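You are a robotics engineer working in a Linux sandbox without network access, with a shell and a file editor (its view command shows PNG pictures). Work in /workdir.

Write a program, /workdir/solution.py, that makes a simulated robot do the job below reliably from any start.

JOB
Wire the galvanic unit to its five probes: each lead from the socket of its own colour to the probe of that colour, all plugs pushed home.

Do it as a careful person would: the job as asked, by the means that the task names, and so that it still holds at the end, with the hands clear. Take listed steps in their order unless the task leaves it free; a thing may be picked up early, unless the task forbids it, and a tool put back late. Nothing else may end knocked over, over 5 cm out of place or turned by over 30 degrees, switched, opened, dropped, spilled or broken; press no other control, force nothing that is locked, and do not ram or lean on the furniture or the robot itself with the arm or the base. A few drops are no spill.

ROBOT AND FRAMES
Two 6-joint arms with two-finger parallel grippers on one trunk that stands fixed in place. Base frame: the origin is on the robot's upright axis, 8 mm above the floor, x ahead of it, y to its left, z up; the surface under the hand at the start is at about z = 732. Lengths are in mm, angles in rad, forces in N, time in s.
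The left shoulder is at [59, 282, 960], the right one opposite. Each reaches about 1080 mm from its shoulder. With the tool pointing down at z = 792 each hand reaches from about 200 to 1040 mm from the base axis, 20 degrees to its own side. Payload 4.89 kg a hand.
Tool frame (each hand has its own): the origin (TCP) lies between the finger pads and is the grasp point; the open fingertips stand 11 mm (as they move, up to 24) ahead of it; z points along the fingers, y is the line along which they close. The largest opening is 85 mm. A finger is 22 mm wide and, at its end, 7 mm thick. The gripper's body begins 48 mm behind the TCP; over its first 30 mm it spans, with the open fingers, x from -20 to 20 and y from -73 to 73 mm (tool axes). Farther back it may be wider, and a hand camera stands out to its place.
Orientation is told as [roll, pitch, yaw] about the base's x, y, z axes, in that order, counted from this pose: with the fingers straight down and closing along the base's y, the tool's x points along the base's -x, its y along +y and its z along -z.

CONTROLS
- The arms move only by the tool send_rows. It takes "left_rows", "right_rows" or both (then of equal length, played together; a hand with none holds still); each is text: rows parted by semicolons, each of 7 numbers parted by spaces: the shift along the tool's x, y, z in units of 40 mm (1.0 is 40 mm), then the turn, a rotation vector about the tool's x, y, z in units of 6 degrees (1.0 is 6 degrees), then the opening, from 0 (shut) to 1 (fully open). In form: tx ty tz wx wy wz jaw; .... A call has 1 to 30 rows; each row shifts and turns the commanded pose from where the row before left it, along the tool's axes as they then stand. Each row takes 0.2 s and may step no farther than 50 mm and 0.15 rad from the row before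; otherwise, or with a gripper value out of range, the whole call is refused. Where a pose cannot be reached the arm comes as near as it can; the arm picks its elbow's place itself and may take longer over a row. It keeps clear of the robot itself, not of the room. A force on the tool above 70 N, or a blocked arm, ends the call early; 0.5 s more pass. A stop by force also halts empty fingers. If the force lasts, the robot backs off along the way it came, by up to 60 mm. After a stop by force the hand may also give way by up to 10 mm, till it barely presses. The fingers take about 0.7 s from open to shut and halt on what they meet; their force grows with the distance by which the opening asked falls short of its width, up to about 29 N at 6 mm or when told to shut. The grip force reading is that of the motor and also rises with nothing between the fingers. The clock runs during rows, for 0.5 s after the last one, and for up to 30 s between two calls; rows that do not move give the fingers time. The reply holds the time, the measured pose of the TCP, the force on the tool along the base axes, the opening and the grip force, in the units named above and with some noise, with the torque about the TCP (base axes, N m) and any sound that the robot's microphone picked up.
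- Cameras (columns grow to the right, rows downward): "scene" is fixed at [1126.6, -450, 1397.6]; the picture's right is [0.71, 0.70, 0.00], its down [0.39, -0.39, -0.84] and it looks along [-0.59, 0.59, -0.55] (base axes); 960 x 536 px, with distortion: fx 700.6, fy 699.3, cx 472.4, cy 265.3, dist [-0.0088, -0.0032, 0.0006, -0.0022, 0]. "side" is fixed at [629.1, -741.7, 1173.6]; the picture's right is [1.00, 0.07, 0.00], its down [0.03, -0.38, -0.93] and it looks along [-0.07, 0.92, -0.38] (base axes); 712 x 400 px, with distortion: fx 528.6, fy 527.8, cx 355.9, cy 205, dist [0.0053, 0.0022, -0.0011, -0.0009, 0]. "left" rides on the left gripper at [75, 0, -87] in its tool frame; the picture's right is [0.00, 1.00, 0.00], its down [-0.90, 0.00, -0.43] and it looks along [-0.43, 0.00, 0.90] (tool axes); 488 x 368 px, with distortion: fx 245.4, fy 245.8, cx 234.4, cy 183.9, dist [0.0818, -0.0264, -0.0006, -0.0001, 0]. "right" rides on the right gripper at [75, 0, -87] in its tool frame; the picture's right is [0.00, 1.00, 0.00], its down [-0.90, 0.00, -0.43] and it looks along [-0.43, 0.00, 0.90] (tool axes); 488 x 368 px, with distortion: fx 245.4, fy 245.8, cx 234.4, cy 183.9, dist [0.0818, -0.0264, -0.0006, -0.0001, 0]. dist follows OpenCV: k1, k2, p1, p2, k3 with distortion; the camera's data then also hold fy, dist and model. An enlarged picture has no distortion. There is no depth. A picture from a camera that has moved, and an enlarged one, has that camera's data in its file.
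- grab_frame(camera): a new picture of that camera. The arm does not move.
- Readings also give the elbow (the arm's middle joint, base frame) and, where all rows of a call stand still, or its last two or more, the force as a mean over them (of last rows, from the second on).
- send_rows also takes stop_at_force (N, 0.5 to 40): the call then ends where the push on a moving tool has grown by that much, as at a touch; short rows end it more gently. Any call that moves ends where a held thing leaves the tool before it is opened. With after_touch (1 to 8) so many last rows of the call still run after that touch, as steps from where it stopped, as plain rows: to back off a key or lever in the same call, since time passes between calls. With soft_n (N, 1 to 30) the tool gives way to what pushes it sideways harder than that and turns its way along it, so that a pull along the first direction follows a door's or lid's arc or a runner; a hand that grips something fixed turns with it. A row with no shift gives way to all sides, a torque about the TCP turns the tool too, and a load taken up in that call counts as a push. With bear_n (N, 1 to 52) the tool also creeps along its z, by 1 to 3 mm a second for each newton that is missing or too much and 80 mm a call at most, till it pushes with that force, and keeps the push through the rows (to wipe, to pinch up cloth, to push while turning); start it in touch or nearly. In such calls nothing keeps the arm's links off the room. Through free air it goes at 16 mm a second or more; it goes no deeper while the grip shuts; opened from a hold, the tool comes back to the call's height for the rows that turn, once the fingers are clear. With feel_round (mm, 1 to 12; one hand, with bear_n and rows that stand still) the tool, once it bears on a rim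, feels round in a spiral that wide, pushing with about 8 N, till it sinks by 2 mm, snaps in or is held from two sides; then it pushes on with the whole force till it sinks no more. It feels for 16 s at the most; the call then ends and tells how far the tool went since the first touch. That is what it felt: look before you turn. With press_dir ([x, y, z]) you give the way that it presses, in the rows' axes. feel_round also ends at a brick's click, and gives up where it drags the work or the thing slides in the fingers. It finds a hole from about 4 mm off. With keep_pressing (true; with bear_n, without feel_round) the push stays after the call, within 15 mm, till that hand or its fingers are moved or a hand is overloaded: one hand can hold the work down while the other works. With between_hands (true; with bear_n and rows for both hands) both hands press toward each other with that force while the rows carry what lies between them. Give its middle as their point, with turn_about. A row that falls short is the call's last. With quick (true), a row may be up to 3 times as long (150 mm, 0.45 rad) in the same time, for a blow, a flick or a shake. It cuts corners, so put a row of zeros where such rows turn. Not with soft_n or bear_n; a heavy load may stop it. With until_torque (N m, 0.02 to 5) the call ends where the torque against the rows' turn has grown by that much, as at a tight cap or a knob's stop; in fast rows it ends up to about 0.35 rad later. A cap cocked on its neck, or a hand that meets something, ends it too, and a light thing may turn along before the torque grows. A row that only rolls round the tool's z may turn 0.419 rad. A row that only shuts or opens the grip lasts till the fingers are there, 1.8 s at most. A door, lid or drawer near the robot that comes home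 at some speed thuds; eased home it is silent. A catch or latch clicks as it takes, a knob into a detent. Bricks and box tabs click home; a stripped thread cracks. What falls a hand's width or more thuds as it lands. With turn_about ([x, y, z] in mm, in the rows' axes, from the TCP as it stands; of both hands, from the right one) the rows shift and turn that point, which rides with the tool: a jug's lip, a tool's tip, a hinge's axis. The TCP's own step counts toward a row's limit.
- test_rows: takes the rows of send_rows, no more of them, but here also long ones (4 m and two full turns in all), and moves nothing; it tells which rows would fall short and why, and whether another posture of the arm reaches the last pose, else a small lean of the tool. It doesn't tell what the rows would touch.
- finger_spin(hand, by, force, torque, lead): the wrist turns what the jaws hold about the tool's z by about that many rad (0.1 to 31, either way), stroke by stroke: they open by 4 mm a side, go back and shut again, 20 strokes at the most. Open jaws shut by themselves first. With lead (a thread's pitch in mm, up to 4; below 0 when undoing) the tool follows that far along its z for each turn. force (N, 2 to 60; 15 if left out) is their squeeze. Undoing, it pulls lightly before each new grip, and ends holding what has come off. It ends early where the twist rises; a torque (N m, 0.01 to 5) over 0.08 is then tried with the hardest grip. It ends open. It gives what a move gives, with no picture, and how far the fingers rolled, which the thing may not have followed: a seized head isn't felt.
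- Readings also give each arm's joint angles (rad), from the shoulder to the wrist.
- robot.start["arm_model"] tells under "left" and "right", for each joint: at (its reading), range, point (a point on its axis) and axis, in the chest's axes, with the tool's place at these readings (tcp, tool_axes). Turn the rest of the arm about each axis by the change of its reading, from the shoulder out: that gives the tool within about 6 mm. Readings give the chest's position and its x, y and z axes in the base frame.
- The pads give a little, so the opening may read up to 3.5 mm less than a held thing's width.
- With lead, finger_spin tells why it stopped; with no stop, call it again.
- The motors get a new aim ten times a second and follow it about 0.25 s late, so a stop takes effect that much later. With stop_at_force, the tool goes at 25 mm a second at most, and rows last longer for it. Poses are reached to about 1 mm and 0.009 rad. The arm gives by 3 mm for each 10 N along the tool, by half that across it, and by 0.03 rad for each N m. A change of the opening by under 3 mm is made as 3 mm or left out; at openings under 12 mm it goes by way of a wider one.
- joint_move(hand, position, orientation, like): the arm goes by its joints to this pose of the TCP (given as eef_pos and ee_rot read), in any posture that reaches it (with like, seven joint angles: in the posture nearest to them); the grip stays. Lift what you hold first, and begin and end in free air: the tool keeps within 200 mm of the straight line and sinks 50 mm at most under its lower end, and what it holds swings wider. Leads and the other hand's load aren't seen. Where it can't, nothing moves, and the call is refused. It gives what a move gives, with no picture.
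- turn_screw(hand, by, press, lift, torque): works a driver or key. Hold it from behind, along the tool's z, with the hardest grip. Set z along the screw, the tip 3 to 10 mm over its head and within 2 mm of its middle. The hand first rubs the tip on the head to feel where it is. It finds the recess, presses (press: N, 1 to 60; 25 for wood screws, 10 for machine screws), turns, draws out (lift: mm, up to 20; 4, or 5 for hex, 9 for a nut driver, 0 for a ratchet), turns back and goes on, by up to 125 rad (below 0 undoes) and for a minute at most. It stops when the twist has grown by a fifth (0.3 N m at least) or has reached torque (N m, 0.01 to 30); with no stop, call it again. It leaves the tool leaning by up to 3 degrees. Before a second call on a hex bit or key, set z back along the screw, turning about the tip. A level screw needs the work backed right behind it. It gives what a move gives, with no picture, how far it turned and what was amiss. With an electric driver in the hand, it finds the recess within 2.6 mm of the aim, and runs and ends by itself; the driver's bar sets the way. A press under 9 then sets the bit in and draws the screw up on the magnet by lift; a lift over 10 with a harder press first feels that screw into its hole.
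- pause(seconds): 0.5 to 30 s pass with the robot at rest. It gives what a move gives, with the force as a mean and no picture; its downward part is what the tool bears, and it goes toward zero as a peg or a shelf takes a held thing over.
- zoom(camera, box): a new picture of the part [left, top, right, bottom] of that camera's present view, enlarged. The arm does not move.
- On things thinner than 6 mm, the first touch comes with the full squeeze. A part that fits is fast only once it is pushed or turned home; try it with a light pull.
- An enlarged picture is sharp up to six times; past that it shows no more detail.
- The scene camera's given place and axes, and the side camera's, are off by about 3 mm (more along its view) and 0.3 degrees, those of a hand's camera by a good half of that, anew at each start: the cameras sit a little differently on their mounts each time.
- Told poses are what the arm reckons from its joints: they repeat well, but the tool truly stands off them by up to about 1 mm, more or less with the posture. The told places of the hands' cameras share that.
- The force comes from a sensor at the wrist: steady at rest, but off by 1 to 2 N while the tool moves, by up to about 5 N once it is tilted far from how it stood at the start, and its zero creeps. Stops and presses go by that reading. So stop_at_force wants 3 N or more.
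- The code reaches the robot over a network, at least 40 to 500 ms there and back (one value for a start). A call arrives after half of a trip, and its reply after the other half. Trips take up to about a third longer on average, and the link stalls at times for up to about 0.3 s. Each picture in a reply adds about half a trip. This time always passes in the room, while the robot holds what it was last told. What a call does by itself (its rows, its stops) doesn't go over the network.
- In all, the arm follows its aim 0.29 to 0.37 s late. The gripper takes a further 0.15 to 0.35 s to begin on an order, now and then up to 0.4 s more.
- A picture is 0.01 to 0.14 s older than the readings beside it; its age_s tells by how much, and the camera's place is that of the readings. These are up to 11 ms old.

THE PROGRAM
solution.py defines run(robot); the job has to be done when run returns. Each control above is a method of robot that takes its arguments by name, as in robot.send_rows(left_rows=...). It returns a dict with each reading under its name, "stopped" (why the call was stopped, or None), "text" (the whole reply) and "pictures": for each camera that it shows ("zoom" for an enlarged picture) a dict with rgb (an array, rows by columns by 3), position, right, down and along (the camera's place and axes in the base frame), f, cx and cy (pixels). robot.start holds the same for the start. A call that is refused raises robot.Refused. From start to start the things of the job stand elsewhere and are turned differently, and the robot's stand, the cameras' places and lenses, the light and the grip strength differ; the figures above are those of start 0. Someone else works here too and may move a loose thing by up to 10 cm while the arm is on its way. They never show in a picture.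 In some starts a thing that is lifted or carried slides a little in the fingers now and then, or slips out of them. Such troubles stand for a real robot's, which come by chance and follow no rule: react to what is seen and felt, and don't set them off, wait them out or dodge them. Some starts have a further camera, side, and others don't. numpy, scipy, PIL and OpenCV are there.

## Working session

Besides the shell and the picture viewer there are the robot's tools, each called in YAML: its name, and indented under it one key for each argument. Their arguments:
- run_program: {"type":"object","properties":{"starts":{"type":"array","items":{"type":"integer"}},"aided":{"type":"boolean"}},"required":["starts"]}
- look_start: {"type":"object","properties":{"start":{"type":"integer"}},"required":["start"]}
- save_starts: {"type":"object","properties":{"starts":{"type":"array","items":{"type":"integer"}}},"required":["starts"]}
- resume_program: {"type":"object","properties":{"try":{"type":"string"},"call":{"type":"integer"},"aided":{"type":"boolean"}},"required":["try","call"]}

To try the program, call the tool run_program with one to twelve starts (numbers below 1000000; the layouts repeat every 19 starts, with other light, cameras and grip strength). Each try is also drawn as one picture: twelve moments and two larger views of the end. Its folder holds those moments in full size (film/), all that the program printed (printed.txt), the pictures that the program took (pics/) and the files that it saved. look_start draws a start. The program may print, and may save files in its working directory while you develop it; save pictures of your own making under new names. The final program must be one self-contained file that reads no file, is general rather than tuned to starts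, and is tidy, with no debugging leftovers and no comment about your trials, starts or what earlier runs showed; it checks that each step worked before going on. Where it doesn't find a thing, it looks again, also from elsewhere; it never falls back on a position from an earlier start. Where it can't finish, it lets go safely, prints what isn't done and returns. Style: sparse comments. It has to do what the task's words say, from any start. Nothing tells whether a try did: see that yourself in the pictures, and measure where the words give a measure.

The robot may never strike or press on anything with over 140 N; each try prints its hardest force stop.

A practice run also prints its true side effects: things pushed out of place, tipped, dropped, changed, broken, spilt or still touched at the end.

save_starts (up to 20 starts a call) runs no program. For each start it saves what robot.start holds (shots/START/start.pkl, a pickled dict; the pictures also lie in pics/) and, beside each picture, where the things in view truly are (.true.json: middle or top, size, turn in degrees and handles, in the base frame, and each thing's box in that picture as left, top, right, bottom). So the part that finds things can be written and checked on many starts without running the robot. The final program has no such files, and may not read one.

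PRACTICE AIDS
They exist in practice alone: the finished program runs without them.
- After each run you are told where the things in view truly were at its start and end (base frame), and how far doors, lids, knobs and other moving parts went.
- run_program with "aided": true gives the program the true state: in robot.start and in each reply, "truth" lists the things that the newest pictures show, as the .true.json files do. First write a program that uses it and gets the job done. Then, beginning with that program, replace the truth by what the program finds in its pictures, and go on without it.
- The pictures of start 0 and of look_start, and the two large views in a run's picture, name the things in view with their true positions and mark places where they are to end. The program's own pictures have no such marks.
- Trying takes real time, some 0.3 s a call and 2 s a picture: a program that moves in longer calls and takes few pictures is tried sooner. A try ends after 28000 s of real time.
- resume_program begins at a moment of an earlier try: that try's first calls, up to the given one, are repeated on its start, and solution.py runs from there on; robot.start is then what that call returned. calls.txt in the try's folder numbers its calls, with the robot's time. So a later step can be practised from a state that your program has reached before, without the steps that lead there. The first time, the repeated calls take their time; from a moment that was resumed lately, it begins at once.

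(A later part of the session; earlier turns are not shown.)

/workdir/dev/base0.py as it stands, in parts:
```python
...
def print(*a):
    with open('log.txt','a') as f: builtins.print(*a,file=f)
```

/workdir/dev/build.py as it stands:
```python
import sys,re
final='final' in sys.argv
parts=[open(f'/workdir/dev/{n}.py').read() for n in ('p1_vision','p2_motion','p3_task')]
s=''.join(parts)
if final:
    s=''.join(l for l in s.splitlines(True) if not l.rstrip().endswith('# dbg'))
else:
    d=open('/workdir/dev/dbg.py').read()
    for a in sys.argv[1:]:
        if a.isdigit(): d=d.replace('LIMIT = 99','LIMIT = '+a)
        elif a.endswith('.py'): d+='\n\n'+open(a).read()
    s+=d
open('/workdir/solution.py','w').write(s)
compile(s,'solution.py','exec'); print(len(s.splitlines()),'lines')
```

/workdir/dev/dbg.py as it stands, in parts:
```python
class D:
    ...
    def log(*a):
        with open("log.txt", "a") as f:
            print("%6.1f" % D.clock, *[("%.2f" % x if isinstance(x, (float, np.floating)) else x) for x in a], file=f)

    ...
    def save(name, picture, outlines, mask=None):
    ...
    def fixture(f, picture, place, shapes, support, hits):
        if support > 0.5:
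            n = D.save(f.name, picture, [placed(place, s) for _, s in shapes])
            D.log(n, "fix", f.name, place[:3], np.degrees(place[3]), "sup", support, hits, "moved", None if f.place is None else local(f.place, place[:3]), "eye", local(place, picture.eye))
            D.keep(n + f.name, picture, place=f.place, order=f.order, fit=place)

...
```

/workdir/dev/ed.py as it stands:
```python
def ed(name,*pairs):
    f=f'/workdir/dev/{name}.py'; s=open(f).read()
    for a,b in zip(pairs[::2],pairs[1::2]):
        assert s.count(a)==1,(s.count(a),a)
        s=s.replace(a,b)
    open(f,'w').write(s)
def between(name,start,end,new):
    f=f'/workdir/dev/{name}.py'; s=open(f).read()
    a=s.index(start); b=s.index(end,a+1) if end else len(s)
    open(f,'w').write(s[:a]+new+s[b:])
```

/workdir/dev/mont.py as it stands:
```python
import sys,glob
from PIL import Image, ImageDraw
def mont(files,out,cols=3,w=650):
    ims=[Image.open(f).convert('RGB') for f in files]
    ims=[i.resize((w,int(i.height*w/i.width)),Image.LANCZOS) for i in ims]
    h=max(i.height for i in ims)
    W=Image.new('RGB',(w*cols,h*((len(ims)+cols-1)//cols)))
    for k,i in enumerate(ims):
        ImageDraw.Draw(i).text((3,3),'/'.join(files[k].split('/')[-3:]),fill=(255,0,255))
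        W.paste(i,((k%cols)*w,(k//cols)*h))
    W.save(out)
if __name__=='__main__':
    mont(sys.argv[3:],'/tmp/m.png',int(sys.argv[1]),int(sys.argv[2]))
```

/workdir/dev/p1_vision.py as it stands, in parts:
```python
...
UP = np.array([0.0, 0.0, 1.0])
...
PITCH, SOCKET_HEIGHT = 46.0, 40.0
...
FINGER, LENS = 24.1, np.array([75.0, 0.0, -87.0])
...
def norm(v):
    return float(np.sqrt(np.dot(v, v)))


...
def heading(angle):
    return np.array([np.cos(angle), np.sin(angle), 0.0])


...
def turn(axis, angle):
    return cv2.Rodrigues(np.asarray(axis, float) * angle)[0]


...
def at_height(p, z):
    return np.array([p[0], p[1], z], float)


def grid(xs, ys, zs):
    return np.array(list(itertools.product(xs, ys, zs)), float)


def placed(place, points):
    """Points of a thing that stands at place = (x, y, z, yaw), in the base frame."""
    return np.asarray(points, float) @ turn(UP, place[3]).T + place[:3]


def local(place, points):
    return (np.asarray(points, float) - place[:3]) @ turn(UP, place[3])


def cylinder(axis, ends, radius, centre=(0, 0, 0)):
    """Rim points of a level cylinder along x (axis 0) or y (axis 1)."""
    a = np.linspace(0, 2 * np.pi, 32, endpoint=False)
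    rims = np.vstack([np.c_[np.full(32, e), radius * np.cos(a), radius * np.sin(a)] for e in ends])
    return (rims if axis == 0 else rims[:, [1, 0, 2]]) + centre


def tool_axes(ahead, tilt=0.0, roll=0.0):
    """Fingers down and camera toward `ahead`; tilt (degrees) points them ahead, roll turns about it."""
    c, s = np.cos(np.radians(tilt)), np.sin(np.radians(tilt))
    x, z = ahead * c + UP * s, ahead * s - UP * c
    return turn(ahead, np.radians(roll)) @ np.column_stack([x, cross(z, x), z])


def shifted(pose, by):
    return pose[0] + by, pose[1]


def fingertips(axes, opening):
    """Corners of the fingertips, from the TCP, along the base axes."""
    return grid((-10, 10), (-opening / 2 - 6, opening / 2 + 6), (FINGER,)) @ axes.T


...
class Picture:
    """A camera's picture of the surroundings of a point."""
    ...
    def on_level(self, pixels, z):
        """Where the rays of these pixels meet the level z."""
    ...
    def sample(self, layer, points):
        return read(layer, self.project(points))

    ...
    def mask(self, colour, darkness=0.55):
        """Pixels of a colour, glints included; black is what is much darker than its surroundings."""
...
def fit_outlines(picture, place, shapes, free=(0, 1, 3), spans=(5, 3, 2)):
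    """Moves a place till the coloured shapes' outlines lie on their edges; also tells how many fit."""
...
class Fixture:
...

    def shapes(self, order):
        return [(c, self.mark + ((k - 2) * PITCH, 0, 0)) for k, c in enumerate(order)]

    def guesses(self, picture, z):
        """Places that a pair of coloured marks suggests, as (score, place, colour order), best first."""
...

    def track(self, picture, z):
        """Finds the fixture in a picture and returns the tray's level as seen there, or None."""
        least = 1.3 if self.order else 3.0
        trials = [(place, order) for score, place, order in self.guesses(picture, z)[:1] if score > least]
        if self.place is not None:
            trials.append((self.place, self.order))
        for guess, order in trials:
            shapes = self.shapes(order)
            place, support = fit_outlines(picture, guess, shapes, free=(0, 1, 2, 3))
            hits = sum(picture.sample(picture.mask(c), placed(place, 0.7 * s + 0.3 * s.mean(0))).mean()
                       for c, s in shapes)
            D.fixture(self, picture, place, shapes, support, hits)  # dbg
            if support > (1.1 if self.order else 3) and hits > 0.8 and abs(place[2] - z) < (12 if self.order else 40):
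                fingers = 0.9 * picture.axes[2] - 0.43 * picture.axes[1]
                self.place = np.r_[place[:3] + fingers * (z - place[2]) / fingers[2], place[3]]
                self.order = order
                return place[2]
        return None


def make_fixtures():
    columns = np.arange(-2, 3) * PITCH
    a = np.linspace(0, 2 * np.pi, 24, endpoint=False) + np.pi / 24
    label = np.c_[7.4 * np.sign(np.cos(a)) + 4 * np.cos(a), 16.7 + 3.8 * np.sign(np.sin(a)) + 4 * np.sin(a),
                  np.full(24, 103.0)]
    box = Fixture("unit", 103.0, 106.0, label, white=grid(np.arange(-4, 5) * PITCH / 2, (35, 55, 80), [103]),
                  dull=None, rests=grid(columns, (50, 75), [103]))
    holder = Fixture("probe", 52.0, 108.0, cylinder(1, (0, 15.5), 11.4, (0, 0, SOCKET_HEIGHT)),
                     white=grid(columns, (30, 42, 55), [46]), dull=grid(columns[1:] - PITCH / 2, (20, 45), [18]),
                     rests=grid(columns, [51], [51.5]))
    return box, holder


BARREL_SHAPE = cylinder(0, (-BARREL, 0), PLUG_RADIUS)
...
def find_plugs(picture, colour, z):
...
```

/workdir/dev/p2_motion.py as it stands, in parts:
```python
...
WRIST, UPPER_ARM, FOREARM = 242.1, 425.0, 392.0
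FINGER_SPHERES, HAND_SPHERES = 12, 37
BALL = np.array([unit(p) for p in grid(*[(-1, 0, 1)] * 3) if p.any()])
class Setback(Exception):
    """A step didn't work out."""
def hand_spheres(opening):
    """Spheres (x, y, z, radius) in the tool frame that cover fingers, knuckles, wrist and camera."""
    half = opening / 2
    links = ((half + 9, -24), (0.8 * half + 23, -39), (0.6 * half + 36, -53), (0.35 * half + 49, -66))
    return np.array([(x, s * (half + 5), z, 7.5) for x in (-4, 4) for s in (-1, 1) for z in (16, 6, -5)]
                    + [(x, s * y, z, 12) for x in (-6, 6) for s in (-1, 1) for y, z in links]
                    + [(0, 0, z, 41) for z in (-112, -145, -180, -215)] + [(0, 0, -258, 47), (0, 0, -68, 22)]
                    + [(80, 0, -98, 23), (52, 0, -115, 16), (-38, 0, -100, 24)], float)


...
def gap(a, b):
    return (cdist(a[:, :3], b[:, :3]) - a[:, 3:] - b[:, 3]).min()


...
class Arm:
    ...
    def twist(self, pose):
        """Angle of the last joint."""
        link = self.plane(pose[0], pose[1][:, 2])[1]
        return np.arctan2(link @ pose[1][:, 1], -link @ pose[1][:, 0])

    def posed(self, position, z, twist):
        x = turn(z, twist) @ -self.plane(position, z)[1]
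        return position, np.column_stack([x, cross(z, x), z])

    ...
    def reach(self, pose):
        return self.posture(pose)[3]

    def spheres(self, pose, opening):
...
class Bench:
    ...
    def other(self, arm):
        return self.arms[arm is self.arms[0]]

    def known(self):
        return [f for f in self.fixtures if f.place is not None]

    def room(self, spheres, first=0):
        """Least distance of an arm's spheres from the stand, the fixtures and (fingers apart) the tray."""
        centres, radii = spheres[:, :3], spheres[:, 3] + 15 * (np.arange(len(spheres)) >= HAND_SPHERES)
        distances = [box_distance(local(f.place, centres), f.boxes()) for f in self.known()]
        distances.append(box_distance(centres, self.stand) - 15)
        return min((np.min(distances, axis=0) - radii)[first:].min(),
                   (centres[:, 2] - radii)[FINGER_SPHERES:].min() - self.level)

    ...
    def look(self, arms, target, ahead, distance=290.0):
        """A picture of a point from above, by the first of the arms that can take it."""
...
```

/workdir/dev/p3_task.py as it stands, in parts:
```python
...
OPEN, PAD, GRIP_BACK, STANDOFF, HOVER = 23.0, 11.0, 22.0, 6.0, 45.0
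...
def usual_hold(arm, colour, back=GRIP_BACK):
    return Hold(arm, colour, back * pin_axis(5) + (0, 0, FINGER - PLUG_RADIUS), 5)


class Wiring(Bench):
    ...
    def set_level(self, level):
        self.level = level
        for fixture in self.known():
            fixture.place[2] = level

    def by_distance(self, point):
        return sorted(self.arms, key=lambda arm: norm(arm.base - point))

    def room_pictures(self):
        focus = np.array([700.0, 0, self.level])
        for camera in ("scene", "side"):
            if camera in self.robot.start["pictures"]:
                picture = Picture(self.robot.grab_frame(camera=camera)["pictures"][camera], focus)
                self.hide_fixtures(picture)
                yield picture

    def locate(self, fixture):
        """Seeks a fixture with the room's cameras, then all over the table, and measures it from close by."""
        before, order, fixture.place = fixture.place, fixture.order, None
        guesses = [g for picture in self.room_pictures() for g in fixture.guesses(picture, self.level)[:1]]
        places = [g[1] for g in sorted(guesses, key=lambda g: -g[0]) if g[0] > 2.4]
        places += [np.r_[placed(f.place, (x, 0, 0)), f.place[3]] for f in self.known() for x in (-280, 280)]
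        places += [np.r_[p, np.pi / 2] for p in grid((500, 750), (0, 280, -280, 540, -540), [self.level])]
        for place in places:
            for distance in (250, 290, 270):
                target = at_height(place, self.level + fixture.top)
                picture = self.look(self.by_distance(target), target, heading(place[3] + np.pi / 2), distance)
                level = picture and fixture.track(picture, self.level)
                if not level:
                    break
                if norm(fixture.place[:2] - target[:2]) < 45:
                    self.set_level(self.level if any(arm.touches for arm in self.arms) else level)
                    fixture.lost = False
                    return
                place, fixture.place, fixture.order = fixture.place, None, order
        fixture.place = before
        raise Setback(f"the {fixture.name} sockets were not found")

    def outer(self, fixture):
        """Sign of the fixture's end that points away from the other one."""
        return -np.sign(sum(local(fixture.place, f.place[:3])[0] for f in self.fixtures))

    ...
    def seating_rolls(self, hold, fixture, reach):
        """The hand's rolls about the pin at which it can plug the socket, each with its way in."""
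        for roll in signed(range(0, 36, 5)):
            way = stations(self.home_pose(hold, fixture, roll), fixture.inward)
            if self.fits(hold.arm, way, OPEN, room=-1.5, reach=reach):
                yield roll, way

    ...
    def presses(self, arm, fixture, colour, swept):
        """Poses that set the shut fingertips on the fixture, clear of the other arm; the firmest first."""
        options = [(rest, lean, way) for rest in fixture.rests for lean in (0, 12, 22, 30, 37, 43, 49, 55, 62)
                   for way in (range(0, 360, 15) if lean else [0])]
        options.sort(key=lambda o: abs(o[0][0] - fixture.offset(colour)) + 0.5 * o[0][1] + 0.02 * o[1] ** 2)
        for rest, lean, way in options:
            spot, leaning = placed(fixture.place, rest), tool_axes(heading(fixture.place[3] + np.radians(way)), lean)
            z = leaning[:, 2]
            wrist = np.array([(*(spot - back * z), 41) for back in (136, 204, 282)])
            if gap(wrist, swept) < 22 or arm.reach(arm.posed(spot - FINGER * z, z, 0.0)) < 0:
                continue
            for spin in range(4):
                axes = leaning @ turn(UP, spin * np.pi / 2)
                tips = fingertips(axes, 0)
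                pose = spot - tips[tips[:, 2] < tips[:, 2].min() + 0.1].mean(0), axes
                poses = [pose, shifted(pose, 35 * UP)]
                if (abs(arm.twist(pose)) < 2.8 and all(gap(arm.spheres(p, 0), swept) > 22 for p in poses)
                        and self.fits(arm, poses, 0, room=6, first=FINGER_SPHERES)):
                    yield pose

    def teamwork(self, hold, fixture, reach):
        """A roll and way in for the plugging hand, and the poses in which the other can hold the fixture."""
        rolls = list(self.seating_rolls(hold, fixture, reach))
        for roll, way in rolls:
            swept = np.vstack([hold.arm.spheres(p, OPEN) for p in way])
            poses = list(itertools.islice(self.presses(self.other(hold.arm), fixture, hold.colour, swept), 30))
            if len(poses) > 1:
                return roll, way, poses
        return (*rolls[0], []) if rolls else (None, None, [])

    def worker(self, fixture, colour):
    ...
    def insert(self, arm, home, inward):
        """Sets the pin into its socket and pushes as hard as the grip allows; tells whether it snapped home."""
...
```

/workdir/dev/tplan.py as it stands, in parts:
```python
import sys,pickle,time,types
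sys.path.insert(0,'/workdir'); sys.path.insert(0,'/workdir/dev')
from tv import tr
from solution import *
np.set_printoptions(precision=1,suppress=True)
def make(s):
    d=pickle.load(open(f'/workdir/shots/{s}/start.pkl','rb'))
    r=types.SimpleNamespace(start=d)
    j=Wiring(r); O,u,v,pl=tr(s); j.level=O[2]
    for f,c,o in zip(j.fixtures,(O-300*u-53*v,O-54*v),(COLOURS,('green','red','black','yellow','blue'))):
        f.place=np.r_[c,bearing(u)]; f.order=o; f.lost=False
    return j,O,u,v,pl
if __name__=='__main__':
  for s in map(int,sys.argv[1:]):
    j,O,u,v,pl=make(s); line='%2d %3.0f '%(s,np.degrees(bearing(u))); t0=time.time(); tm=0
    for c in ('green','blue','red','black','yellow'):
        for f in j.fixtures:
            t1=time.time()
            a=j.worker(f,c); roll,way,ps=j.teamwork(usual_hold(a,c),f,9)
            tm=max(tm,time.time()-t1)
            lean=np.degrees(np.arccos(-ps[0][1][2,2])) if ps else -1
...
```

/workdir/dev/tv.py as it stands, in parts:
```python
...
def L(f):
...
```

View /workdir/shots/9/pics/000_scene.png

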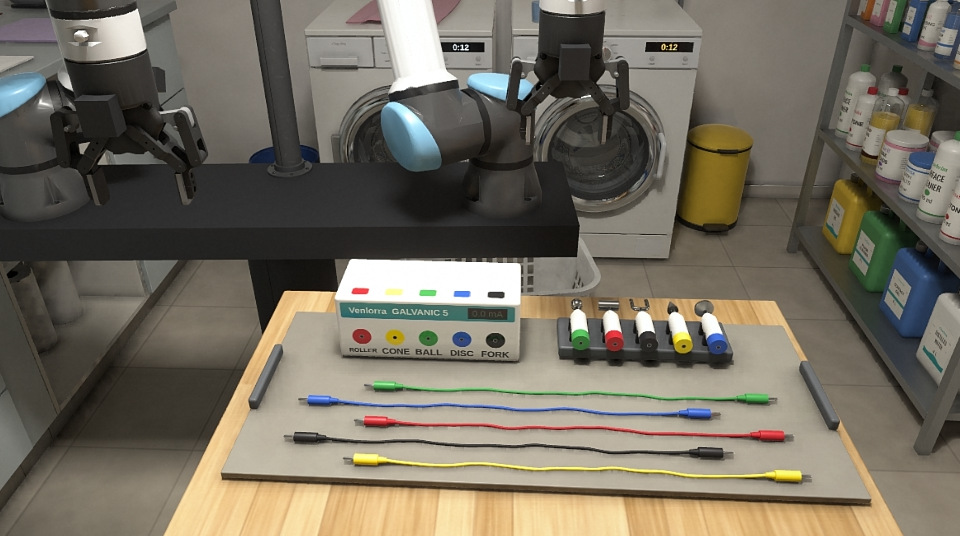

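```bash
cd /workdir; cat > /tmp/t9.py <<'E'
import sys; sys.path.insert(0,'dev')
from tplan import *
def study(s,c,fi,side,filled=()):
    j,O,u,v,pl=make(s); f=j.fixtures[fi]; a=j.arms[side]; arm=j.other(a)
    j.fixtures[0].filled={'green'}
    for roll,way in j.seating_rolls(usual_hold(a,c),f,9):
        if roll%10: continue
        swept=np.vstack([a.spheres(p,OPEN) for p in way]); res=[]
        for rest in f.rests:
          for lean in (0,12,22,30,37,43,49,55,62):
            for w in (range(0,360,15) if lean else [0]):
                spot,leaning=placed(f.place,rest),tool_axes(heading(f.place[3]+np.radians(w)),lean); z=leaning[:,2]
                wrist=np.array([(*(spot-back*z),41) for back in (136,204,282)])
                if gap(wrist,swept)<10 or arm.reach(arm.posed(spot-FINGER*z,z,0.))<0: continue
                for spin in range(4):
                    axes=leaning@turn(UP,spin*np.pi/2); tips=fingertips(axes,0)
                    pose=spot-tips[tips[:,2]<tips[:,2].min()+0.1].mean(0),axes; poses=[pose,shifted(pose,35*UP)]
                    if abs(arm.twist(pose))>2.8 or min(arm.reach(p) for p in poses)<6: continue
                    S=[arm.spheres(p,0) for p in poses]
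                    g=min(gap(x,swept) for x in S); r=min(j.room(x,FINGER_SPHERES) for x in S)
                    M=np.min([cdist(x[:,:3],swept[:,:3])-x[:,3:]-swept[:,3] for x in S],0); k=np.unravel_index(M.argmin(),M.shape)
                    res.append((min(g-22,r-6),rest[0],lean,w,spin,round(g,1),round(r,1),k[0],k[1]%len(S[0])))
        res.sort(reverse=True); print(s,c,'roll',roll,[tuple(float(round(y,1)) for y in x[1:]) for x in res[:3]])
study(9,'green',1,0); study(9,'green',1,1); study(9,'blue',1,0); study(0,'green',1,0); study(0,'green',1,1)
E
python3 /tmp/t9.py
```

```text
9 green roll 0 [(-92.0, 49.0, 345.0, 3.0, -2.8, -13.3, 18.0, 34.0), (-92.0, 49.0, 345.0, 1.0, -2.8, -13.3, 22.0, 34.0), (-92.0, 49.0, 0.0, 0.0, -4.6, -18.8, 34.0, 34.0)]
9 green roll 10 [(-92.0, 49.0, 15.0, 3.0, 6.1, -12.0, 36.0, 23.0), (-92.0, 43.0, 345.0, 3.0, 8.3, -12.0, 27.0, 34.0), (-92.0, 43.0, 345.0, 1.0, 8.3, -12.0, 15.0, 34.0)]
9 green roll -10 [(-92.0, 49.0, 0.0, 2.0, -8.8, -23.0, 13.0, 34.0), (-92.0, 49.0, 345.0, 2.0, -12.2, -23.0, 37.0, 41.0), (-92.0, 49.0, 330.0, 2.0, -4.3, -28.7, 13.0, 34.0)]
9 green roll -20 [(-92.0, 55.0, 330.0, 2.0, -13.9, -35.4, 13.0, 34.0), (-92.0, 55.0, 330.0, 3.0, -15.0, -38.7, 17.0, 34.0), (-92.0, 55.0, 330.0, 1.0, -15.0, -38.7, 21.0, 34.0)]
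9 green roll 20 [(-92.0, 43.0, 0.0, 0.0, 15.4, -3.8, 27.0, 23.0), (-92.0, 30.0, 0.0, 3.0, 4.5, -6.9, 19.0, 34.0), (-92.0, 30.0, 0.0, 1.0, 4.5, -6.9, 23.0, 34.0)]
9 green roll -30 [(-92.0, 49.0, 315.0, 2.0, -22.8, -48.7, 14.0, 34.0), (-92.0, 49.0, 315.0, 3.0, -1.2, -49.1, 29.0, 44.0), (-92.0, 49.0, 315.0, 1.0, -1.2, -49.1, 29.0, 44.0)]
9 green roll 30 [(-92.0, 37.0, 0.0, 0.0, 21.9, 4.3, 27.0, 23.0), (-92.0, 30.0, 0.0, 2.0, 13.4, -3.8, 15.0, 23.0), (-92.0, 43.0, 15.0, 0.0, 12.5, -3.8, 27.0, 23.0)]
9 blue roll 0 [(-92.0, 30.0, 15.0, 0.0, 33.9, 8.7, 34.0, 41.0), (-92.0, 37.0, 15.0, 0.0, 46.5, 6.8, 34.0, 41.0), (-92.0, 37.0, 0.0, 0.0, 46.6, 4.3, 34.0, 41.0)]
9 blue roll 10 [(-92.0, 30.0, 15.0, 0.0, 75.2, 8.7, 34.0, 41.0), (-92.0, 37.0, 15.0, 0.0, 89.0, 6.8, 34.0, 41.0), (-92.0, 37.0, 0.0, 0.0, 87.3, 4.3, 41.0, 65.0)]
9 blue roll -10 [(-46.0, 43.0, 0.0, 3.0, 42.9, 2.5, 19.0, 41.0), (-46.0, 43.0, 0.0, 1.0, 42.9, 2.5, 23.0, 41.0), (-92.0, 43.0, 30.0, 0.0, 14.4, -3.7, 34.0, 41.0)]
9 blue roll -20 [(-92.0, 49.0, 30.0, 2.0, 23.3, -4.0, 36.0, 41.0), (-92.0, 43.0, 30.0, 2.0, 10.6, -5.8, 36.0, 41.0), (-92.0, 30.0, 0.0, 3.0, 8.3, -6.9, 28.0, 41.0)]
9 blue roll 20 [(-92.0, 30.0, 15.0, 0.0, 94.4, 8.7, 41.0, 64.0), (-92.0, 37.0, 15.0, 0.0, 113.7, 6.8, 41.0, 65.0), (-92.0, 37.0, 0.0, 0.0, 85.0, 4.3, 41.0, 65.0)]
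9 blue roll -30 [(-92.0, 55.0, 30.0, 3.0, -4.0, -16.3, 19.0, 41.0), (-92.0, 55.0, 30.0, 1.0, -4.0, -16.3, 23.0, 41.0), (-92.0, 55.0, 30.0, 2.0, -6.3, -13.3, 36.0, 41.0)]
9 blue roll 30 [(-92.0, 30.0, 15.0, 0.0, 92.7, 8.7, 41.0, 64.0), (-92.0, 37.0, 15.0, 0.0, 111.7, 6.8, 41.0, 65.0), (-92.0, 37.0, 0.0, 0.0, 83.4, 4.3, 41.0, 65.0)]
0 green roll 0 [(-92.0, 62.0, 285.0, 2.0, 20.6, -0.4, 12.0, 34.0), (-92.0, 62.0, 285.0, 0.0, 20.6, -0.4, 24.0, 34.0), (-46.0, 62.0, 285.0, 2.0, 20.9, -1.7, 13.0, 34.0)]
0 green roll 10 [(-92.0, 55.0, 285.0, 2.0, 17.7, 5.5, 16.0, 34.0), (-92.0, 55.0, 285.0, 0.0, 17.7, 5.5, 20.0, 34.0), (0.0, 62.0, 285.0, 1.0, 15.9, 2.4, 46.0, 34.0)]
0 green roll -10 [(-92.0, 62.0, 285.0, 1.0, 11.9, -3.5, 21.0, 34.0), (-92.0, 62.0, 285.0, 2.0, 11.5, -0.4, 46.0, 41.0), (-46.0, 55.0, 300.0, 3.0, 9.1, -7.2, 48.0, 41.0)]
0 green roll -20 [(-92.0, 55.0, 300.0, 3.0, -6.7, -6.6, 46.0, 41.0), (-92.0, 55.0, 300.0, 1.0, -6.7, -6.6, 46.0, 41.0), (-92.0, 49.0, 315.0, 3.0, -8.3, 1.3, 19.0, 34.0)]
0 green roll 20 [(-92.0, 49.0, 300.0, 3.0, 25.1, 10.9, 25.0, 34.0), (-92.0, 49.0, 300.0, 1.0, 25.1, 10.1, 13.0, 34.0), (-92.0, 62.0, 270.0, 2.0, 24.9, 13.6, 16.0, 34.0)]
0 green roll -30 [(-92.0, 55.0, 315.0, 3.0, -13.3, -25.3, 48.0, 41.0), (-92.0, 55.0, 315.0, 1.0, -13.3, -25.3, 48.0, 41.0), (-92.0, 55.0, 315.0, 2.0, -18.5, -22.1, 14.0, 34.0)]
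0 green roll 30 [(-92.0, 43.0, 300.0, 3.0, 36.8, 20.5, 27.0, 34.0), (-92.0, 43.0, 300.0, 1.0, 36.8, 18.9, 15.0, 34.0), (-92.0, 43.0, 285.0, 1.0, 31.7, 18.9, 15.0, 34.0)]
0 green roll 0 [(92.0, 0.0, 0.0, 3.0, 84.1, 35.6, 15.0, 27.0), (92.0, 0.0, 0.0, 2.0, 58.6, 35.6, 34.0, 34.0), (92.0, 0.0, 0.0, 1.0, 84.1, 35.6, 27.0, 27.0)]
0 green roll 10 [(92.0, 0.0, 0.0, 3.0, 62.8, 35.6, 38.0, 37.0), (92.0, 0.0, 0.0, 1.0, 62.8, 35.6, 38.0, 37.0), (92.0, 0.0, 0.0, 0.0, 62.8, 35.6, 38.0, 37.0)]
0 green roll -10 [(92.0, 0.0, 0.0, 3.0, 95.4, 35.6, 15.0, 27.0), (92.0, 0.0, 0.0, 2.0, 72.9, 35.6, 34.0, 27.0), (92.0, 0.0, 0.0, 1.0, 95.4, 35.6, 27.0, 27.0)]
0 green roll -20 [(92.0, 0.0, 0.0, 3.0, 109.0, 35.6, 15.0, 27.0), (92.0, 0.0, 0.0, 2.0, 82.2, 35.6, 34.0, 27.0), (92.0, 0.0, 0.0, 1.0, 109.0, 35.6, 27.0, 27.0)]
0 green roll -30 [(92.0, 0.0, 0.0, 3.0, 124.0, 35.6, 15.0, 27.0), (92.0, 0.0, 0.0, 2.0, 94.4, 35.6, 34.0, 27.0), (92.0, 0.0, 0.0, 1.0, 124.0, 35.6, 27.0, 27.0)]
```

```bash
cd /workdir/dev; python3 - <<'E'
from ed import *
ed('p3_task','if gap(wrist, swept) < 22 or','if gap(wrist, swept) < 20 or','swept) > 22 for p in poses)','swept) > 20 for p in poses)','room=6, first=FINGER_SPHERES','room=3, first=FINGER_SPHERES',
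'''        rolls = list(self.seating_rolls(hold, fixture, reach))
        for roll, way in rolls:
''','''        best = None, None, []
        for roll, way in self.seating_rolls(hold, fixture, reach):
''','''            if len(poses) > 1:
                return roll, way, poses
        return (*rolls[0], []) if rolls else (None, None, [])
''','''            if best[1] is None or len(poses) > len(best[2]):
                best = roll, way, poses
            if len(poses) > 2:
                break
        return best
''')
E
cd ..; python3 dev/build.py; (python3 dev/tplan.py 0 2 3 8 12 15 > /tmp/a.txt & python3 dev/tplan.py 9 > /tmp/b.txt; wait; cat /tmp/a.txt /tmp/b.txt); ls runs/008_start1 runs/008_start1/pics | head -40; ls runs/008_start3 | head -30
```

```text
1452 lines
 0  44  greu:R r0 n30 l37 grep:L r15 n4 l55 bluu:R r0 n30 l37 blup:L r0 n30 l43 redu:R r0 n30 l37 redp:L r0 n12 l37 blau:R r0 n30 l37 blap:L r0 n30 l62 yelu:R r0 n30 l37 yelp:L r0 n30 l43 10s max2.4
 2 138  greu:R r0 n30 l55 grep:L r0 n30 l37 bluu:R r0 n26 l55 blup:L r0 n30 l30 redu:R r5 n30 l55 redp:L r0 n30 l37 blau:R r-20 n11 l55 blap:L r0 n30 l30 yelu:R r0 n30 l55 yelp:L r0 n30 l30 10s max4.9
 3  45  greu:R r0 n30 l37 grep:L r10 n4 l62 bluu:R r0 n30 l37 blup:L r0 n30 l43 redu:R r0 n30 l37 redp:L r0 n17 l37 blau:R r0 n30 l37 blap:L r0 n30 l37 yelu:R r0 n30 l37 yelp:L r0 n30 l43 9s max1.6
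 8  43  greu:R r0 n30 l37 grep:L r20 n8 l37 bluu:R r0 n30 l37 blup:L r0 n30 l43 redu:R r0 n30 l37 redp:L r0 n6 l43 blau:R r0 n30 l37 blap:L r0 n25 l43 yelu:R r0 n30 l37 yelp:L r0 n30 l43 10s max3.0
12  50  greu:R r0 n30 l37 grep:L r0 n5 l62 bluu:R r0 n30 l37 blup:L r-5 n30 l43 redu:R r0 n30 l37 redp:L r0 n17 l37 blau:R r0 n30 l43 blap:L r0 n30 l37 yelu:R r0 n30 l37 yelp:L r0 n30 l37 7s max1.2
15  37  greu:R r0 n30 l37 grep:L r15 n4 l55 bluu:R r0 n30 l37 blup:L r0 n30 l43 redu:R r0 n30 l37 redp:L r0 n11 l62 blau:R r0 n30 l37 blap:L r0 n30 l62 yelu:R r0 n30 l37 yelp:L r0 n30 l43 10s max2.2
 9  86  greu:L r0 n30 l12 grep:L r30 n1 l37 bluu:L r0 n30 l43 blup:L r0 n3 l30 redu:L r20 n7 l55 redp:L r20 n3 l30 blau:L r0 n30 l49 blap:L r15 n3 l30 yelu:L r0 n30 l37 yelp:L r5 n3 l30 26s max10.9
runs/008_start1:
calls.txt
film
film.png
log.txt
pics
printed.txt
solution.py

runs/008_start1/pics:
000_left.json
000_left.png
000_right.json
000_right.png
000_scene.json
000_scene.png
000_side.json
000_side.png
001_scene.json
001_scene.png
002_side.json
002_side.png
005_left.json
005_left.png
008_left.json
008_left.png
012_left.json
012_left.png
015_left.json
015_left.png
019_right.json
019_right.png
022_left.json
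022_left.png
026_right.json
026_right.png
029_left.json
029_left.png
033_left.json
033_left.png
calls.txt
d001_probe.jpg
d002_unit.jpg
d003_unit.jpg
d004_unit.jpg
d005_overview.jpg
d006_hover.jpg
d007_held.jpg
d008_unit.jpg
d009_unit.jpg
d010_held.jpg
d011_probe.jpg
d012_overview.jpg
d013_hover.jpg
d014_held.jpg
d015_probe.jpg
d016_trouble.jpg
d017_probe.jpg
d018_overview.jpg
d019_hover.jpg
d020_held.jpg
d021_probe.jpg
d022_probe.jpg
d023_held.jpg
d024_unit.jpg
d025_overview.jpg
d026_hover.jpg
d027_held.jpg
d028_unit.jpg
d029_unit.jpg
```

```bash
cd /workdir/dev; python3 - <<'E'
from ed import *
ed('p2_motion','FINGER_SPHERES, HAND_SPHERES = 12, 37','FINGER_SPHERES, HAND_SPHERES = 12, 34',
'''                    + [(0, 0, z, 41) for z in (-112, -145, -180, -215)] + [(0, 0, -258, 47), (0, 0, -68, 22)]
                    + [(80, 0, -98, 23), (52, 0, -115, 16), (-38, 0, -100, 24)], float)''',
'''                    + [(0, 0, -68, 22), (80, 0, -98, 23), (52, 0, -115, 16), (-38, 0, -100, 24)]
                    + [(0, 0, z, 41) for z in (-112, -145, -180, -215)] + [(0, 0, -258, 47)], float)''',
'cover fingers, knuckles, wrist and camera','cover fingers, knuckles, camera and wrist')
ed('p3_task','0.02 * o[1] ** 2','0.0006 * o[1] ** 3')
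E
cd ..; python3 dev/build.py; cat runs/008_start1/calls.txt | head -5; cat runs/008_start1/pics/005_left.json; cat > /tmp/tv1.py <<'E'
import sys,glob; sys.path.insert(0,'/workdir/dev')
from tplan import *
from tv import L
out=[]
D.fixture=lambda f,p,place,shapes,support,hits: out.append((support,hits,place))
for s in (1,2):
    j,O,u,v,pl=make(s)
    for fn in sorted(glob.glob(f'runs/008_start{s}/pics/*_left.png')+glob.glob(f'runs/008_start{s}/pics/*_right.png'))[:14]:
        line=fn[-13:]
        for F,T in zip(make_fixtures(),j.fixtures):
            P=Picture(L(fn),T.place[:3]+UP*F.top); out.clear(); t0=time.time()
            r=F.track(P,750.)
            line+=' | %s %s'%(F.name,'ok' if r else '--')
            if out: line+=' s%.1f h%.1f %s %.1f'%(out[0][0],out[0][1],local(T.place,out[0][2][:3]),np.degrees(out[0][2][3]-T.place[3]))+(' ORDER!' if r and F.order!=T.order else '')
        print(s,line)
E
python3 /tmp/tv1.py
```

```text
1452 lines
1 0.1 s grab_frame
2 0.5 s grab_frame
3 0.8 s test_rows
4 3.3 s send_rows
5 3.4 s grab_frame
{"position": [755.4, 179.2, 1052.2], "right": [0.7438, 0.6684, 0.0026], "down": [0.6574, -0.7321, 0.178], "along": [0.1209, -0.1306, -0.9841], "f": 245.4, "cx": 234.4, "cy": 183.9, "fy": 245.8, "dist": [0.0818, -0.0264, -0.0006, -0.0001, 0], "model": "radial", "age_s": 0.025}1 /000_left.png | unit -- | probe -- s2.1 h2.9 [ 0.  -9.1  5.6] 0.2
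1 000_right.png | unit ok s4.0 h4.7 [ 5.5  0.5 -5.6] -0.1 | probe --
1 /005_left.png | unit -- | probe ok s3.5 h3.7 [46.4  0.6  6. ] -0.0 ORDER!
1 /008_left.png | unit -- | probe ok s4.5 h4.8 [0.4 0.8 5.5] 0.0
1 /012_left.png | unit ok s3.8 h3.5 [-0.3  0.1  5.3] -0.0 | probe --
1 /015_left.png | unit -- | probe --
1 019_right.png | unit -- | probe --
1 /022_left.png | unit -- | probe --
1 026_right.png | unit -- | probe --
1 /029_left.png | unit -- | probe ok s3.5 h4.7 [-0.   0.7  6.2] 0.1
1 /033_left.png | unit -- | probe --
1 036_right.png | unit -- | probe --
1 /040_left.png | unit -- | probe --
1 043_right.png | unit -- | probe --
2 /000_left.png | unit -- | probe ok s3.4 h4.7 [ 1.   0.7 -0. ] -0.2
2 000_right.png | unit ok s4.0 h2.9 [ -6.6 -10.   -8.1] 0.3 | probe -- s2.8 h2.0 [0.9 1.4 4.2] -0.2
2 /005_left.png | unit -- | probe ok s4.6 h4.8 [0.9 1.8 0.1] -0.3
2 011_right.png | unit ok s4.4 h3.6 [1.7 0.2 1.4] 0.0 | probe --
2 014_right.png | unit ok s4.2 h3.4 [ 1.8 33.5  1.3] -180.0 ORDER! | probe --
2 017_right.png | unit ok s4.3 h3.6 [ 1.9 -0.3  1.1] 0.0 | probe --
2 /021_left.png | unit -- | probe --
2 /025_left.png | unit -- | probe -- s2.6 h3.4 [-0.8 -3.8 -0.3] -0.1
2 /028_left.png | unit -- | probe --
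2 032_right.png | unit -- | probe --
2 /035_left.png | unit -- | probe --
2 039_right.png | unit -- | probe --
2 /043_left.png | unit -- | probe ok s3.8 h4.6 [ 0.1  1.5 -0. ] -0.3
2 /046_left.png | unit -- | probe --
```

```bash
cd /workdir; python3 dev/mont.py 3 488 runs/008_start1/pics/005_left.png runs/008_start1/pics/012_left.png runs/008_start2/pics/011_right.png runs/008_start2/pics/014_right.png runs/008_start2/pics/017_right.png runs/008_start1/pics/029_left.png
```

```text
(no output)
```

View /tmp/m.png

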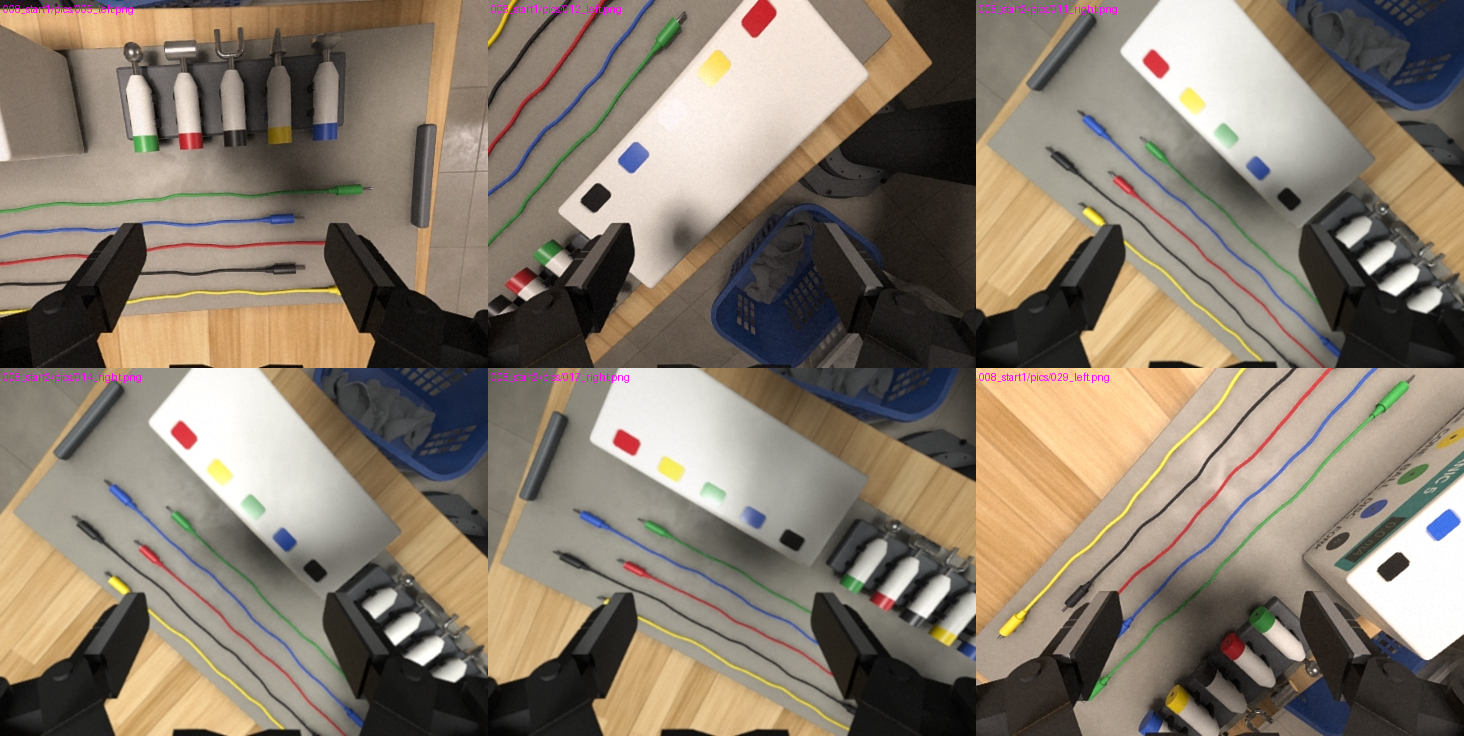

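```bash
cd /workdir/dev; python3 - <<'E'
from ed import *
between('p1_vision','    def track(self','def make_fixtures','''    def identify(self, picture, z, facing):
        """Reads the order of the colours from a picture that shows the whole row; tells whether it could."""
        best, tried = 3.0, set()
        for score, guess, order in self.guesses(picture, z):
            if score < 2.4 or order in tried or order[::-1] in tried or facing @ heading(guess[3]) < 0:
                continue
            tried.add(order)
            _, support, hits = self.fit(picture, guess, order)
            if support > best and min(hits[0], hits[-1], sorted(hits)[1]) > 0.25:
                best, self.order = support, order
        return self.order is not None

    def fit(self, picture, guess, order):
        shapes = [(c, self.mark + ((k - 2) * PITCH, 0, 0)) for k, c in enumerate(order)]
        place, support = fit_outlines(picture, guess, shapes, free=(0, 1, 2, 3))
        hits = [picture.sample(picture.mask(c), placed(place, 0.7 * s + 0.3 * s.mean(0))).mean() for c, s in shapes]
        D.fixture(self, picture, place, shapes, support, sum(hits))  # dbg
        return place, support, hits

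    def track(self, picture, z):
        """Finds the fixture in a picture and returns the tray's level as seen there, or None."""
        guesses = [place for score, place, _ in self.guesses(picture, z)[:1] if score > 1.3]
        for guess in guesses + [self.place] * (self.place is not None):
            place, support, hits = self.fit(picture, guess, self.order)
            if support > 1.1 and sum(hits) > 0.8 and abs(place[2] - z) < (40 if self.lost else 12):
                fingers = 0.9 * picture.axes[2] - 0.43 * picture.axes[1]
                self.place = np.r_[place[:3] + fingers * (z - place[2]) / fingers[2], place[3]]
                return place[2]
        return None


''')
ed('p1_vision','''    def shapes(self, order):
        return [(c, self.mark + ((k - 2) * PITCH, 0, 0)) for k, c in enumerate(order)]

''','')
between('p3_task','    def locate(self','    def outer','''    def locate(self, fixture):
        """Seeks a fixture with the room's cameras, then all over the table, and measures it from close by."""
        before, fixture.place = fixture.place, None
        guesses = [g for picture in self.room_pictures() for g in fixture.guesses(picture, self.level)[:1]]
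        places = [g[1] for g in sorted(guesses, key=lambda g: -g[0]) if g[0] > 2.4] + [before] * (before is not None)
        places += [np.r_[placed(f.place, (x, 0, 0)), f.place[3]] for f in self.known() for x in (-280, 280)]
        places += [np.r_[p, np.pi / 2] for p in grid((500, 750), (0, 280, -280, 540, -540), [self.level])]
        facing = sum((heading(f.place[3]) for f in self.known()), np.zeros(3))
        fixture.place = before
        for place in places:
            for distance in (250, 290, 270):
                target = at_height(place, self.level + fixture.top)
                picture = self.look(self.by_distance(target), target, heading(place[3] + np.pi / 2), distance)
                level = (picture and (fixture.order or fixture.identify(picture, self.level, facing))
                         and fixture.track(picture, self.level))
                if not level:
                    break
                if norm(fixture.place[:2] - target[:2]) < 45:
                    self.set_level(self.level if any(arm.touches for arm in self.arms) else level)
                    fixture.lost = False
                    return
                place = fixture.place
        raise Setback(f"the {fixture.name} sockets were not found")

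''')
E
cd ..; python3 dev/build.py; cat > /tmp/tv1.py <<'E'
import sys,glob; sys.path.insert(0,'/workdir/dev')
from tplan import *
from tv import L
out=[]
D.fixture=lambda f,p,place,shapes,support,hits: out.append((support,hits,place))
for s in (1,2):
    j,O,u,v,pl=make(s)
    for fn in sorted(glob.glob(f'runs/008_start{s}/pics/*_left.png')+glob.glob(f'runs/008_start{s}/pics/*_right.png'))[:14]:
        line=''
        for F,T in zip(make_fixtures(),j.fixtures):
            P=Picture(L(fn),T.place[:3]+UP*F.top); out.clear(); t0=time.time()
            r=F.identify(P,750.,u*(F.name=='unit')) and F.track(P,750.)
            if out: line+=' | %s %s'%(F.name,'ok' if r else '--')+' s%.1f h%.1f %s %.1f'%(out[-1][0],out[-1][1],local(T.place,out[-1][2][:3]),np.degrees(out[-1][2][3]-T.place[3]))+(' ORDER!' if r and F.order!=T.order else '')+' %.1fs'%(time.time()-t0)
        if line: print(s,fn[-13:],line)
E
python3 /tmp/tv1.py; grep -a "=====\|TROUBLE\|hover\|held" runs/008_start3/log.txt | grep -a -A4 "black" | head -30
```

```text
1462 lines
1 /000_left.png  | unit -- s0.9 h1.2 [ 369.7 -137.    14.3] -88.1 0.2s | probe -- s1.2 h1.8 [-92.1  -9.8   4.7] -0.0 0.3s
1 000_right.png  | unit ok s4.0 h4.7 [ 5.5  0.5 -5.6] -0.1 0.5s
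1 /005_left.png  | probe ok s4.5 h4.7 [0.4 0.6 5.8] 0.0 0.2s
1 /008_left.png  | probe ok s4.5 h4.8 [0.4 0.8 5.5] 0.0 0.3s
1 /012_left.png  | unit ok s3.8 h3.5 [-0.3  0.1  5.3] -0.0 0.3s
1 /029_left.png  | probe ok s3.5 h4.7 [-0.   0.7  6.2] 0.1 0.3s
1 /033_left.png  | probe -- s1.9 h2.6 [46.3 -0.8  5.4] 1.8 0.1s
2 /000_left.png  | probe ok s3.4 h4.7 [ 1.   0.7 -0. ] -0.2 0.2s
2 000_right.png  | unit ok s4.0 h2.9 [ -6.6 -10.   -8.1] 0.3 0.5s | probe -- s2.3 h1.6 [46.9  1.3  4.3] -0.2 0.2s
2 /005_left.png  | unit -- s1.1 h2.4 [322.9 -11.1  -0.7] -1.5 0.1s | probe ok s4.6 h4.8 [0.9 1.8 0.1] -0.3 0.3s
2 011_right.png  | unit ok s4.4 h3.6 [1.7 0.2 1.4] 0.0 0.2s
2 014_right.png  | unit ok s4.2 h3.4 [1.8 0.1 1.3] 0.0 0.3s
2 017_right.png  | unit ok s4.3 h3.6 [ 1.9 -0.3  1.1] 0.0 0.3s
2 /025_left.png  | unit -- s0.8 h1.9 [307.9 -28.3   3.5] -27.1 0.1s | probe -- s2.1 h2.6 [-46.8  -3.6  -0.2] -0.2 0.3s
2 /043_left.png  | unit -- s1.5 h2.5 [285.3 -20.3  11.8] 0.6 0.2s | probe ok s3.8 h4.6 [ 0.1  1.5 -0. ] -0.3 0.3s
 453.6 ===== black unit right
 466.6 d079 hover
 466.6 TROUBLE the black plug is not where it was seen
 466.6 ===== black unit right
 471.6 d083 hover
 471.6 TROUBLE the black plug is not where it was seen
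 471.6 ===== black unit right
 476.7 d087 hover
 476.7 TROUBLE the black plug is not where it was seen
 476.7 ===== black unit right
 481.7 d091 hover
 481.7 TROUBLE the black plug is not where it was seen
 481.7 ===== black probe left
 488.9 d095 hover [945.1  96.0 750.9] 45.92 s 1.30
 495.3 d096 held sup 0.29 off [ 2.0 -1.3 -5.3]
 512.0 d099 held sup 0.36 off [ 3.1  0.2 -2.8]
 512.0 TROUBLE the black plug slid in the fingers
 530.0 ===== black probe left
 534.1 d104 hover
 534.1 TROUBLE the black plug is not where it was seen
 534.1 ===== black probe left
 538.5 d109 hover
 538.5 TROUBLE the black plug is not where it was seen
 538.5 ===== black probe left
 543.0 d114 hover
 543.0 TROUBLE the black plug is not where it was seen
```

```bash
cd /workdir; grep -n "def identify\|def track\|self.snapped" dev/p*.py | head; awk '$2>450 && $2<545' runs/008_start3/calls.txt | grep -i "zoom"; ls runs/008_start3/pics | grep zoom | grep png | wc -l; cat runs/008_start3/pics/$(ls runs/008_start3/pics | grep zoom | grep json | head -1)
```

```text
dev/p1_vision.py:309:    def identify(self, picture, z, facing):
dev/p1_vision.py:328:    def track(self, picture, z):
dev/p2_motion.py:138:        self.level, self.snapped = 750.0, False
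dev/p2_motion.py:169:            self.snapped |= "heard: snap" in reply["text"]
dev/p3_task.py:485:            if self.snapped or force() > most or (end - arm.pose[0]) @ inward < 0:
dev/p3_task.py:493:        return self.snapped
dev/p3_task.py:501:        unloaded, astray, self.snapped = arm.force, ready[0] - arm.pose[0], False
dev/p3_task.py:523:        unloaded, self.snapped = arm.force, False
341 466.6 s zoom
348 471.7 s zoom
355 476.8 s zoom
362 481.8 s zoom
369 488.9 s zoom
374 495.4 s zoom
385 512.2 s zoom
402 534.2 s zoom
409 538.6 s zoom
416 543.0 s zoom
35
{"position": [555.1, -181.2, 919.5], "right": [-0.7078, 0.6982, 0.1075], "down": [0.6839, 0.6392, 0.3515], "along": [0.1767, 0.3223, -0.93], "f": 433.6, "cx": 247.0, "cy": 244.3, "age_s": 0.136}
```

```bash
cd /workdir; cat > /tmp/tv2.py <<'E'
import sys,glob,re,os; sys.path.insert(0,'/workdir/dev')
from tplan import *
from tv import L
os.makedirs('/tmp/o',exist_ok=True); os.system('rm -f /tmp/o/*'); 
for s in (3,5,8,9):
    j,O,u,v,pl=make(s); d=f'/workdir/runs/008_start{s}'
    zooms=[(float(l.split()[1]),int(l.split()[0])) for l in open(d+'/calls.txt') if 'zoom' in l]
    col=None; line=''
    for l in open(d+'/log.txt'):
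        w=l.split()
        if '=====' in l: col=w[2]
        if len(w)>2 and w[2]=='hover':
            n=min(zooms,key=lambda z:abs(z[0]-float(w[0])))[1]; c=L(f'{d}/pics/{n:03d}_zoom')
            P=Picture(c,None); h,wd=P.clear.shape; P.focus=P.on_level([[wd/2,h/2]],O[2]+6)[0]
            ps=find_plugs(P,col,O[2]); old=[float(x) for x in re.findall(r'\[([-\d. ]+)\]',l)[0].split()] if '[' in l else None
            if ps: p=min(ps,key=lambda p:norm(p.place[:3]-P.focus)); line+=' %s:%d,%.2f,%s'%(col[:3],len(ps),p.score,'%.1f'%norm(p.place[:2]-old[:2]) if old else 'new')
            else: line+=' %s:NONE(%d)'%(col[:3],n)
            if col=='black':
                os.chdir('/tmp/o'); D.save(f's{s}_{n}',P,[placed(p.place,x) for p in ps for x in (BARREL_SHAPE,cylinder(0,(0,14),2))]); os.chdir('/workdir')
    print(s,line)
E
python3 /tmp/tv2.py; ls /tmp/o
```

```text
Traceback (most recent call last):
  File "/tmp/tv2.py", line 13, in <module>
    n=min(zooms,key=lambda z:abs(z[0]-float(w[0])))[1]; c=L(f'{d}/pics/{n:03d}_zoom')
                                                          ~^^^^^^^^^^^^^^^^^^^^^^^^^^
  File "/workdir/dev/tv.py", line 11, in L
    c=json.load(open(f+'.json')); c['rgb']=cv2.imread(f+'.png')[...,::-1]; return c
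                ~~~~^^^^^^^^^^^
FileNotFoundError: [Errno 2] No such file or directory: '/workdir/runs/008_start3/pics/025_zoom.json'
```

```bash
cd /workdir; ls runs/008_start3/pics | grep zoom | head -4; sed -i "s|c=L(f'{d}/pics/{n:03d}_zoom')|c=L(sorted(glob.glob(f'{d}/pics/*zoom*.png'))[[z[1] for z in zooms].index(n)])|" /tmp/tv2.py; python3 /tmp/tv2.py; ls /tmp/o
```

```text
026_zoom.json
026_zoom.png
033_zoom.json
033_zoom.png
3  gre:1,1.50,1.8 gre:1,1.50,0.2 gre:1,1.50,0.0 blu:1,1.50,1.5 blu:1,1.50,0.1 red:1,1.50,0.1 red:1,1.50,0.1 red:1,1.50,0.0 red:1,1.50,0.1 red:1,1.50,0.3 bla:1,1.50,new bla:1,1.50,new bla:1,1.50,new bla:1,1.50,new bla:1,1.50,0.1 bla:1,1.50,new bla:1,1.50,new bla:1,1.50,new
5  gre:1,1.50,0.2 gre:1,1.50,0.1 blu:1,1.50,1.7 blu:1,1.50,0.1 blu:1,1.50,0.1 blu:1,1.50,0.1 blu:1,1.50,0.0 red:1,1.50,1.8 red:1,1.50,0.2 red:1,1.50,0.1 red:1,1.50,0.3 red:1,1.50,0.1 bla:1,1.50,0.2 bla:1,1.50,0.2 bla:1,1.50,0.2 bla:1,1.50,0.2
8  gre:1,1.50,0.6 gre:1,1.50,0.2 gre:1,1.50,0.2 blu:1,1.50,1.9 blu:1,1.50,0.2 red:1,1.50,0.2 red:1,1.50,1.9 red:1,1.50,1.3 red:1,1.50,0.3 red:1,1.50,0.2 red:1,1.50,0.2 red:1,1.50,0.1 red:1,1.50,0.3 bla:1,1.46,new bla:1,1.48,new bla:1,1.45,new bla:1,1.44,new
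9  gre:1,1.50,2.4 gre:1,1.50,0.1 blu:1,1.50,2.0 blu:1,1.50,0.0 red:1,1.50,1.9 red:1,1.50,0.9 red:1,1.50,0.0 red:1,1.50,0.2 red:1,1.50,0.1 bla:1,1.50,0.2 bla:1,1.50,0.2 bla:1,1.50,0.2 bla:1,1.50,0.3 bla:1,1.50,0.6 yel:1,1.50,1.1 yel:1,1.50,0.5
d001_s3_341.jpg
d002_s3_348.jpg
d003_s3_355.jpg
d004_s3_362.jpg
d005_s3_369.jpg
d006_s3_402.jpg
d007_s3_409.jpg
d008_s3_416.jpg
d009_s5_399.jpg
d010_s5_413.jpg
d011_s5_427.jpg
d012_s5_441.jpg
d013_s8_428.jpg
d014_s8_435.jpg
d015_s8_442.jpg
d016_s8_449.jpg
d017_s9_351.jpg
d018_s9_366.jpg
d019_s9_380.jpg
d020_s9_394.jpg
d021_s9_408.jpg
```

```bash
cd /workdir; python3 - <<'E'
import cv2,glob,numpy as np
fs=[f for f in sorted(glob.glob('/tmp/o/*.jpg')) if any(k in f for k in ('341','369','402','s5_399','428','351'))]
ims=[]
for f in fs:
    im=cv2.imread(f); h,w=im.shape[:2]; ims.append(cv2.resize(im[h//4:3*h//4,w//4:3*w//4],(488,368)))
cv2.imwrite('/tmp/m.png',np.vstack([np.hstack(ims[:3]),np.hstack(ims[3:6])]))
E
```

```text
(no output)
```

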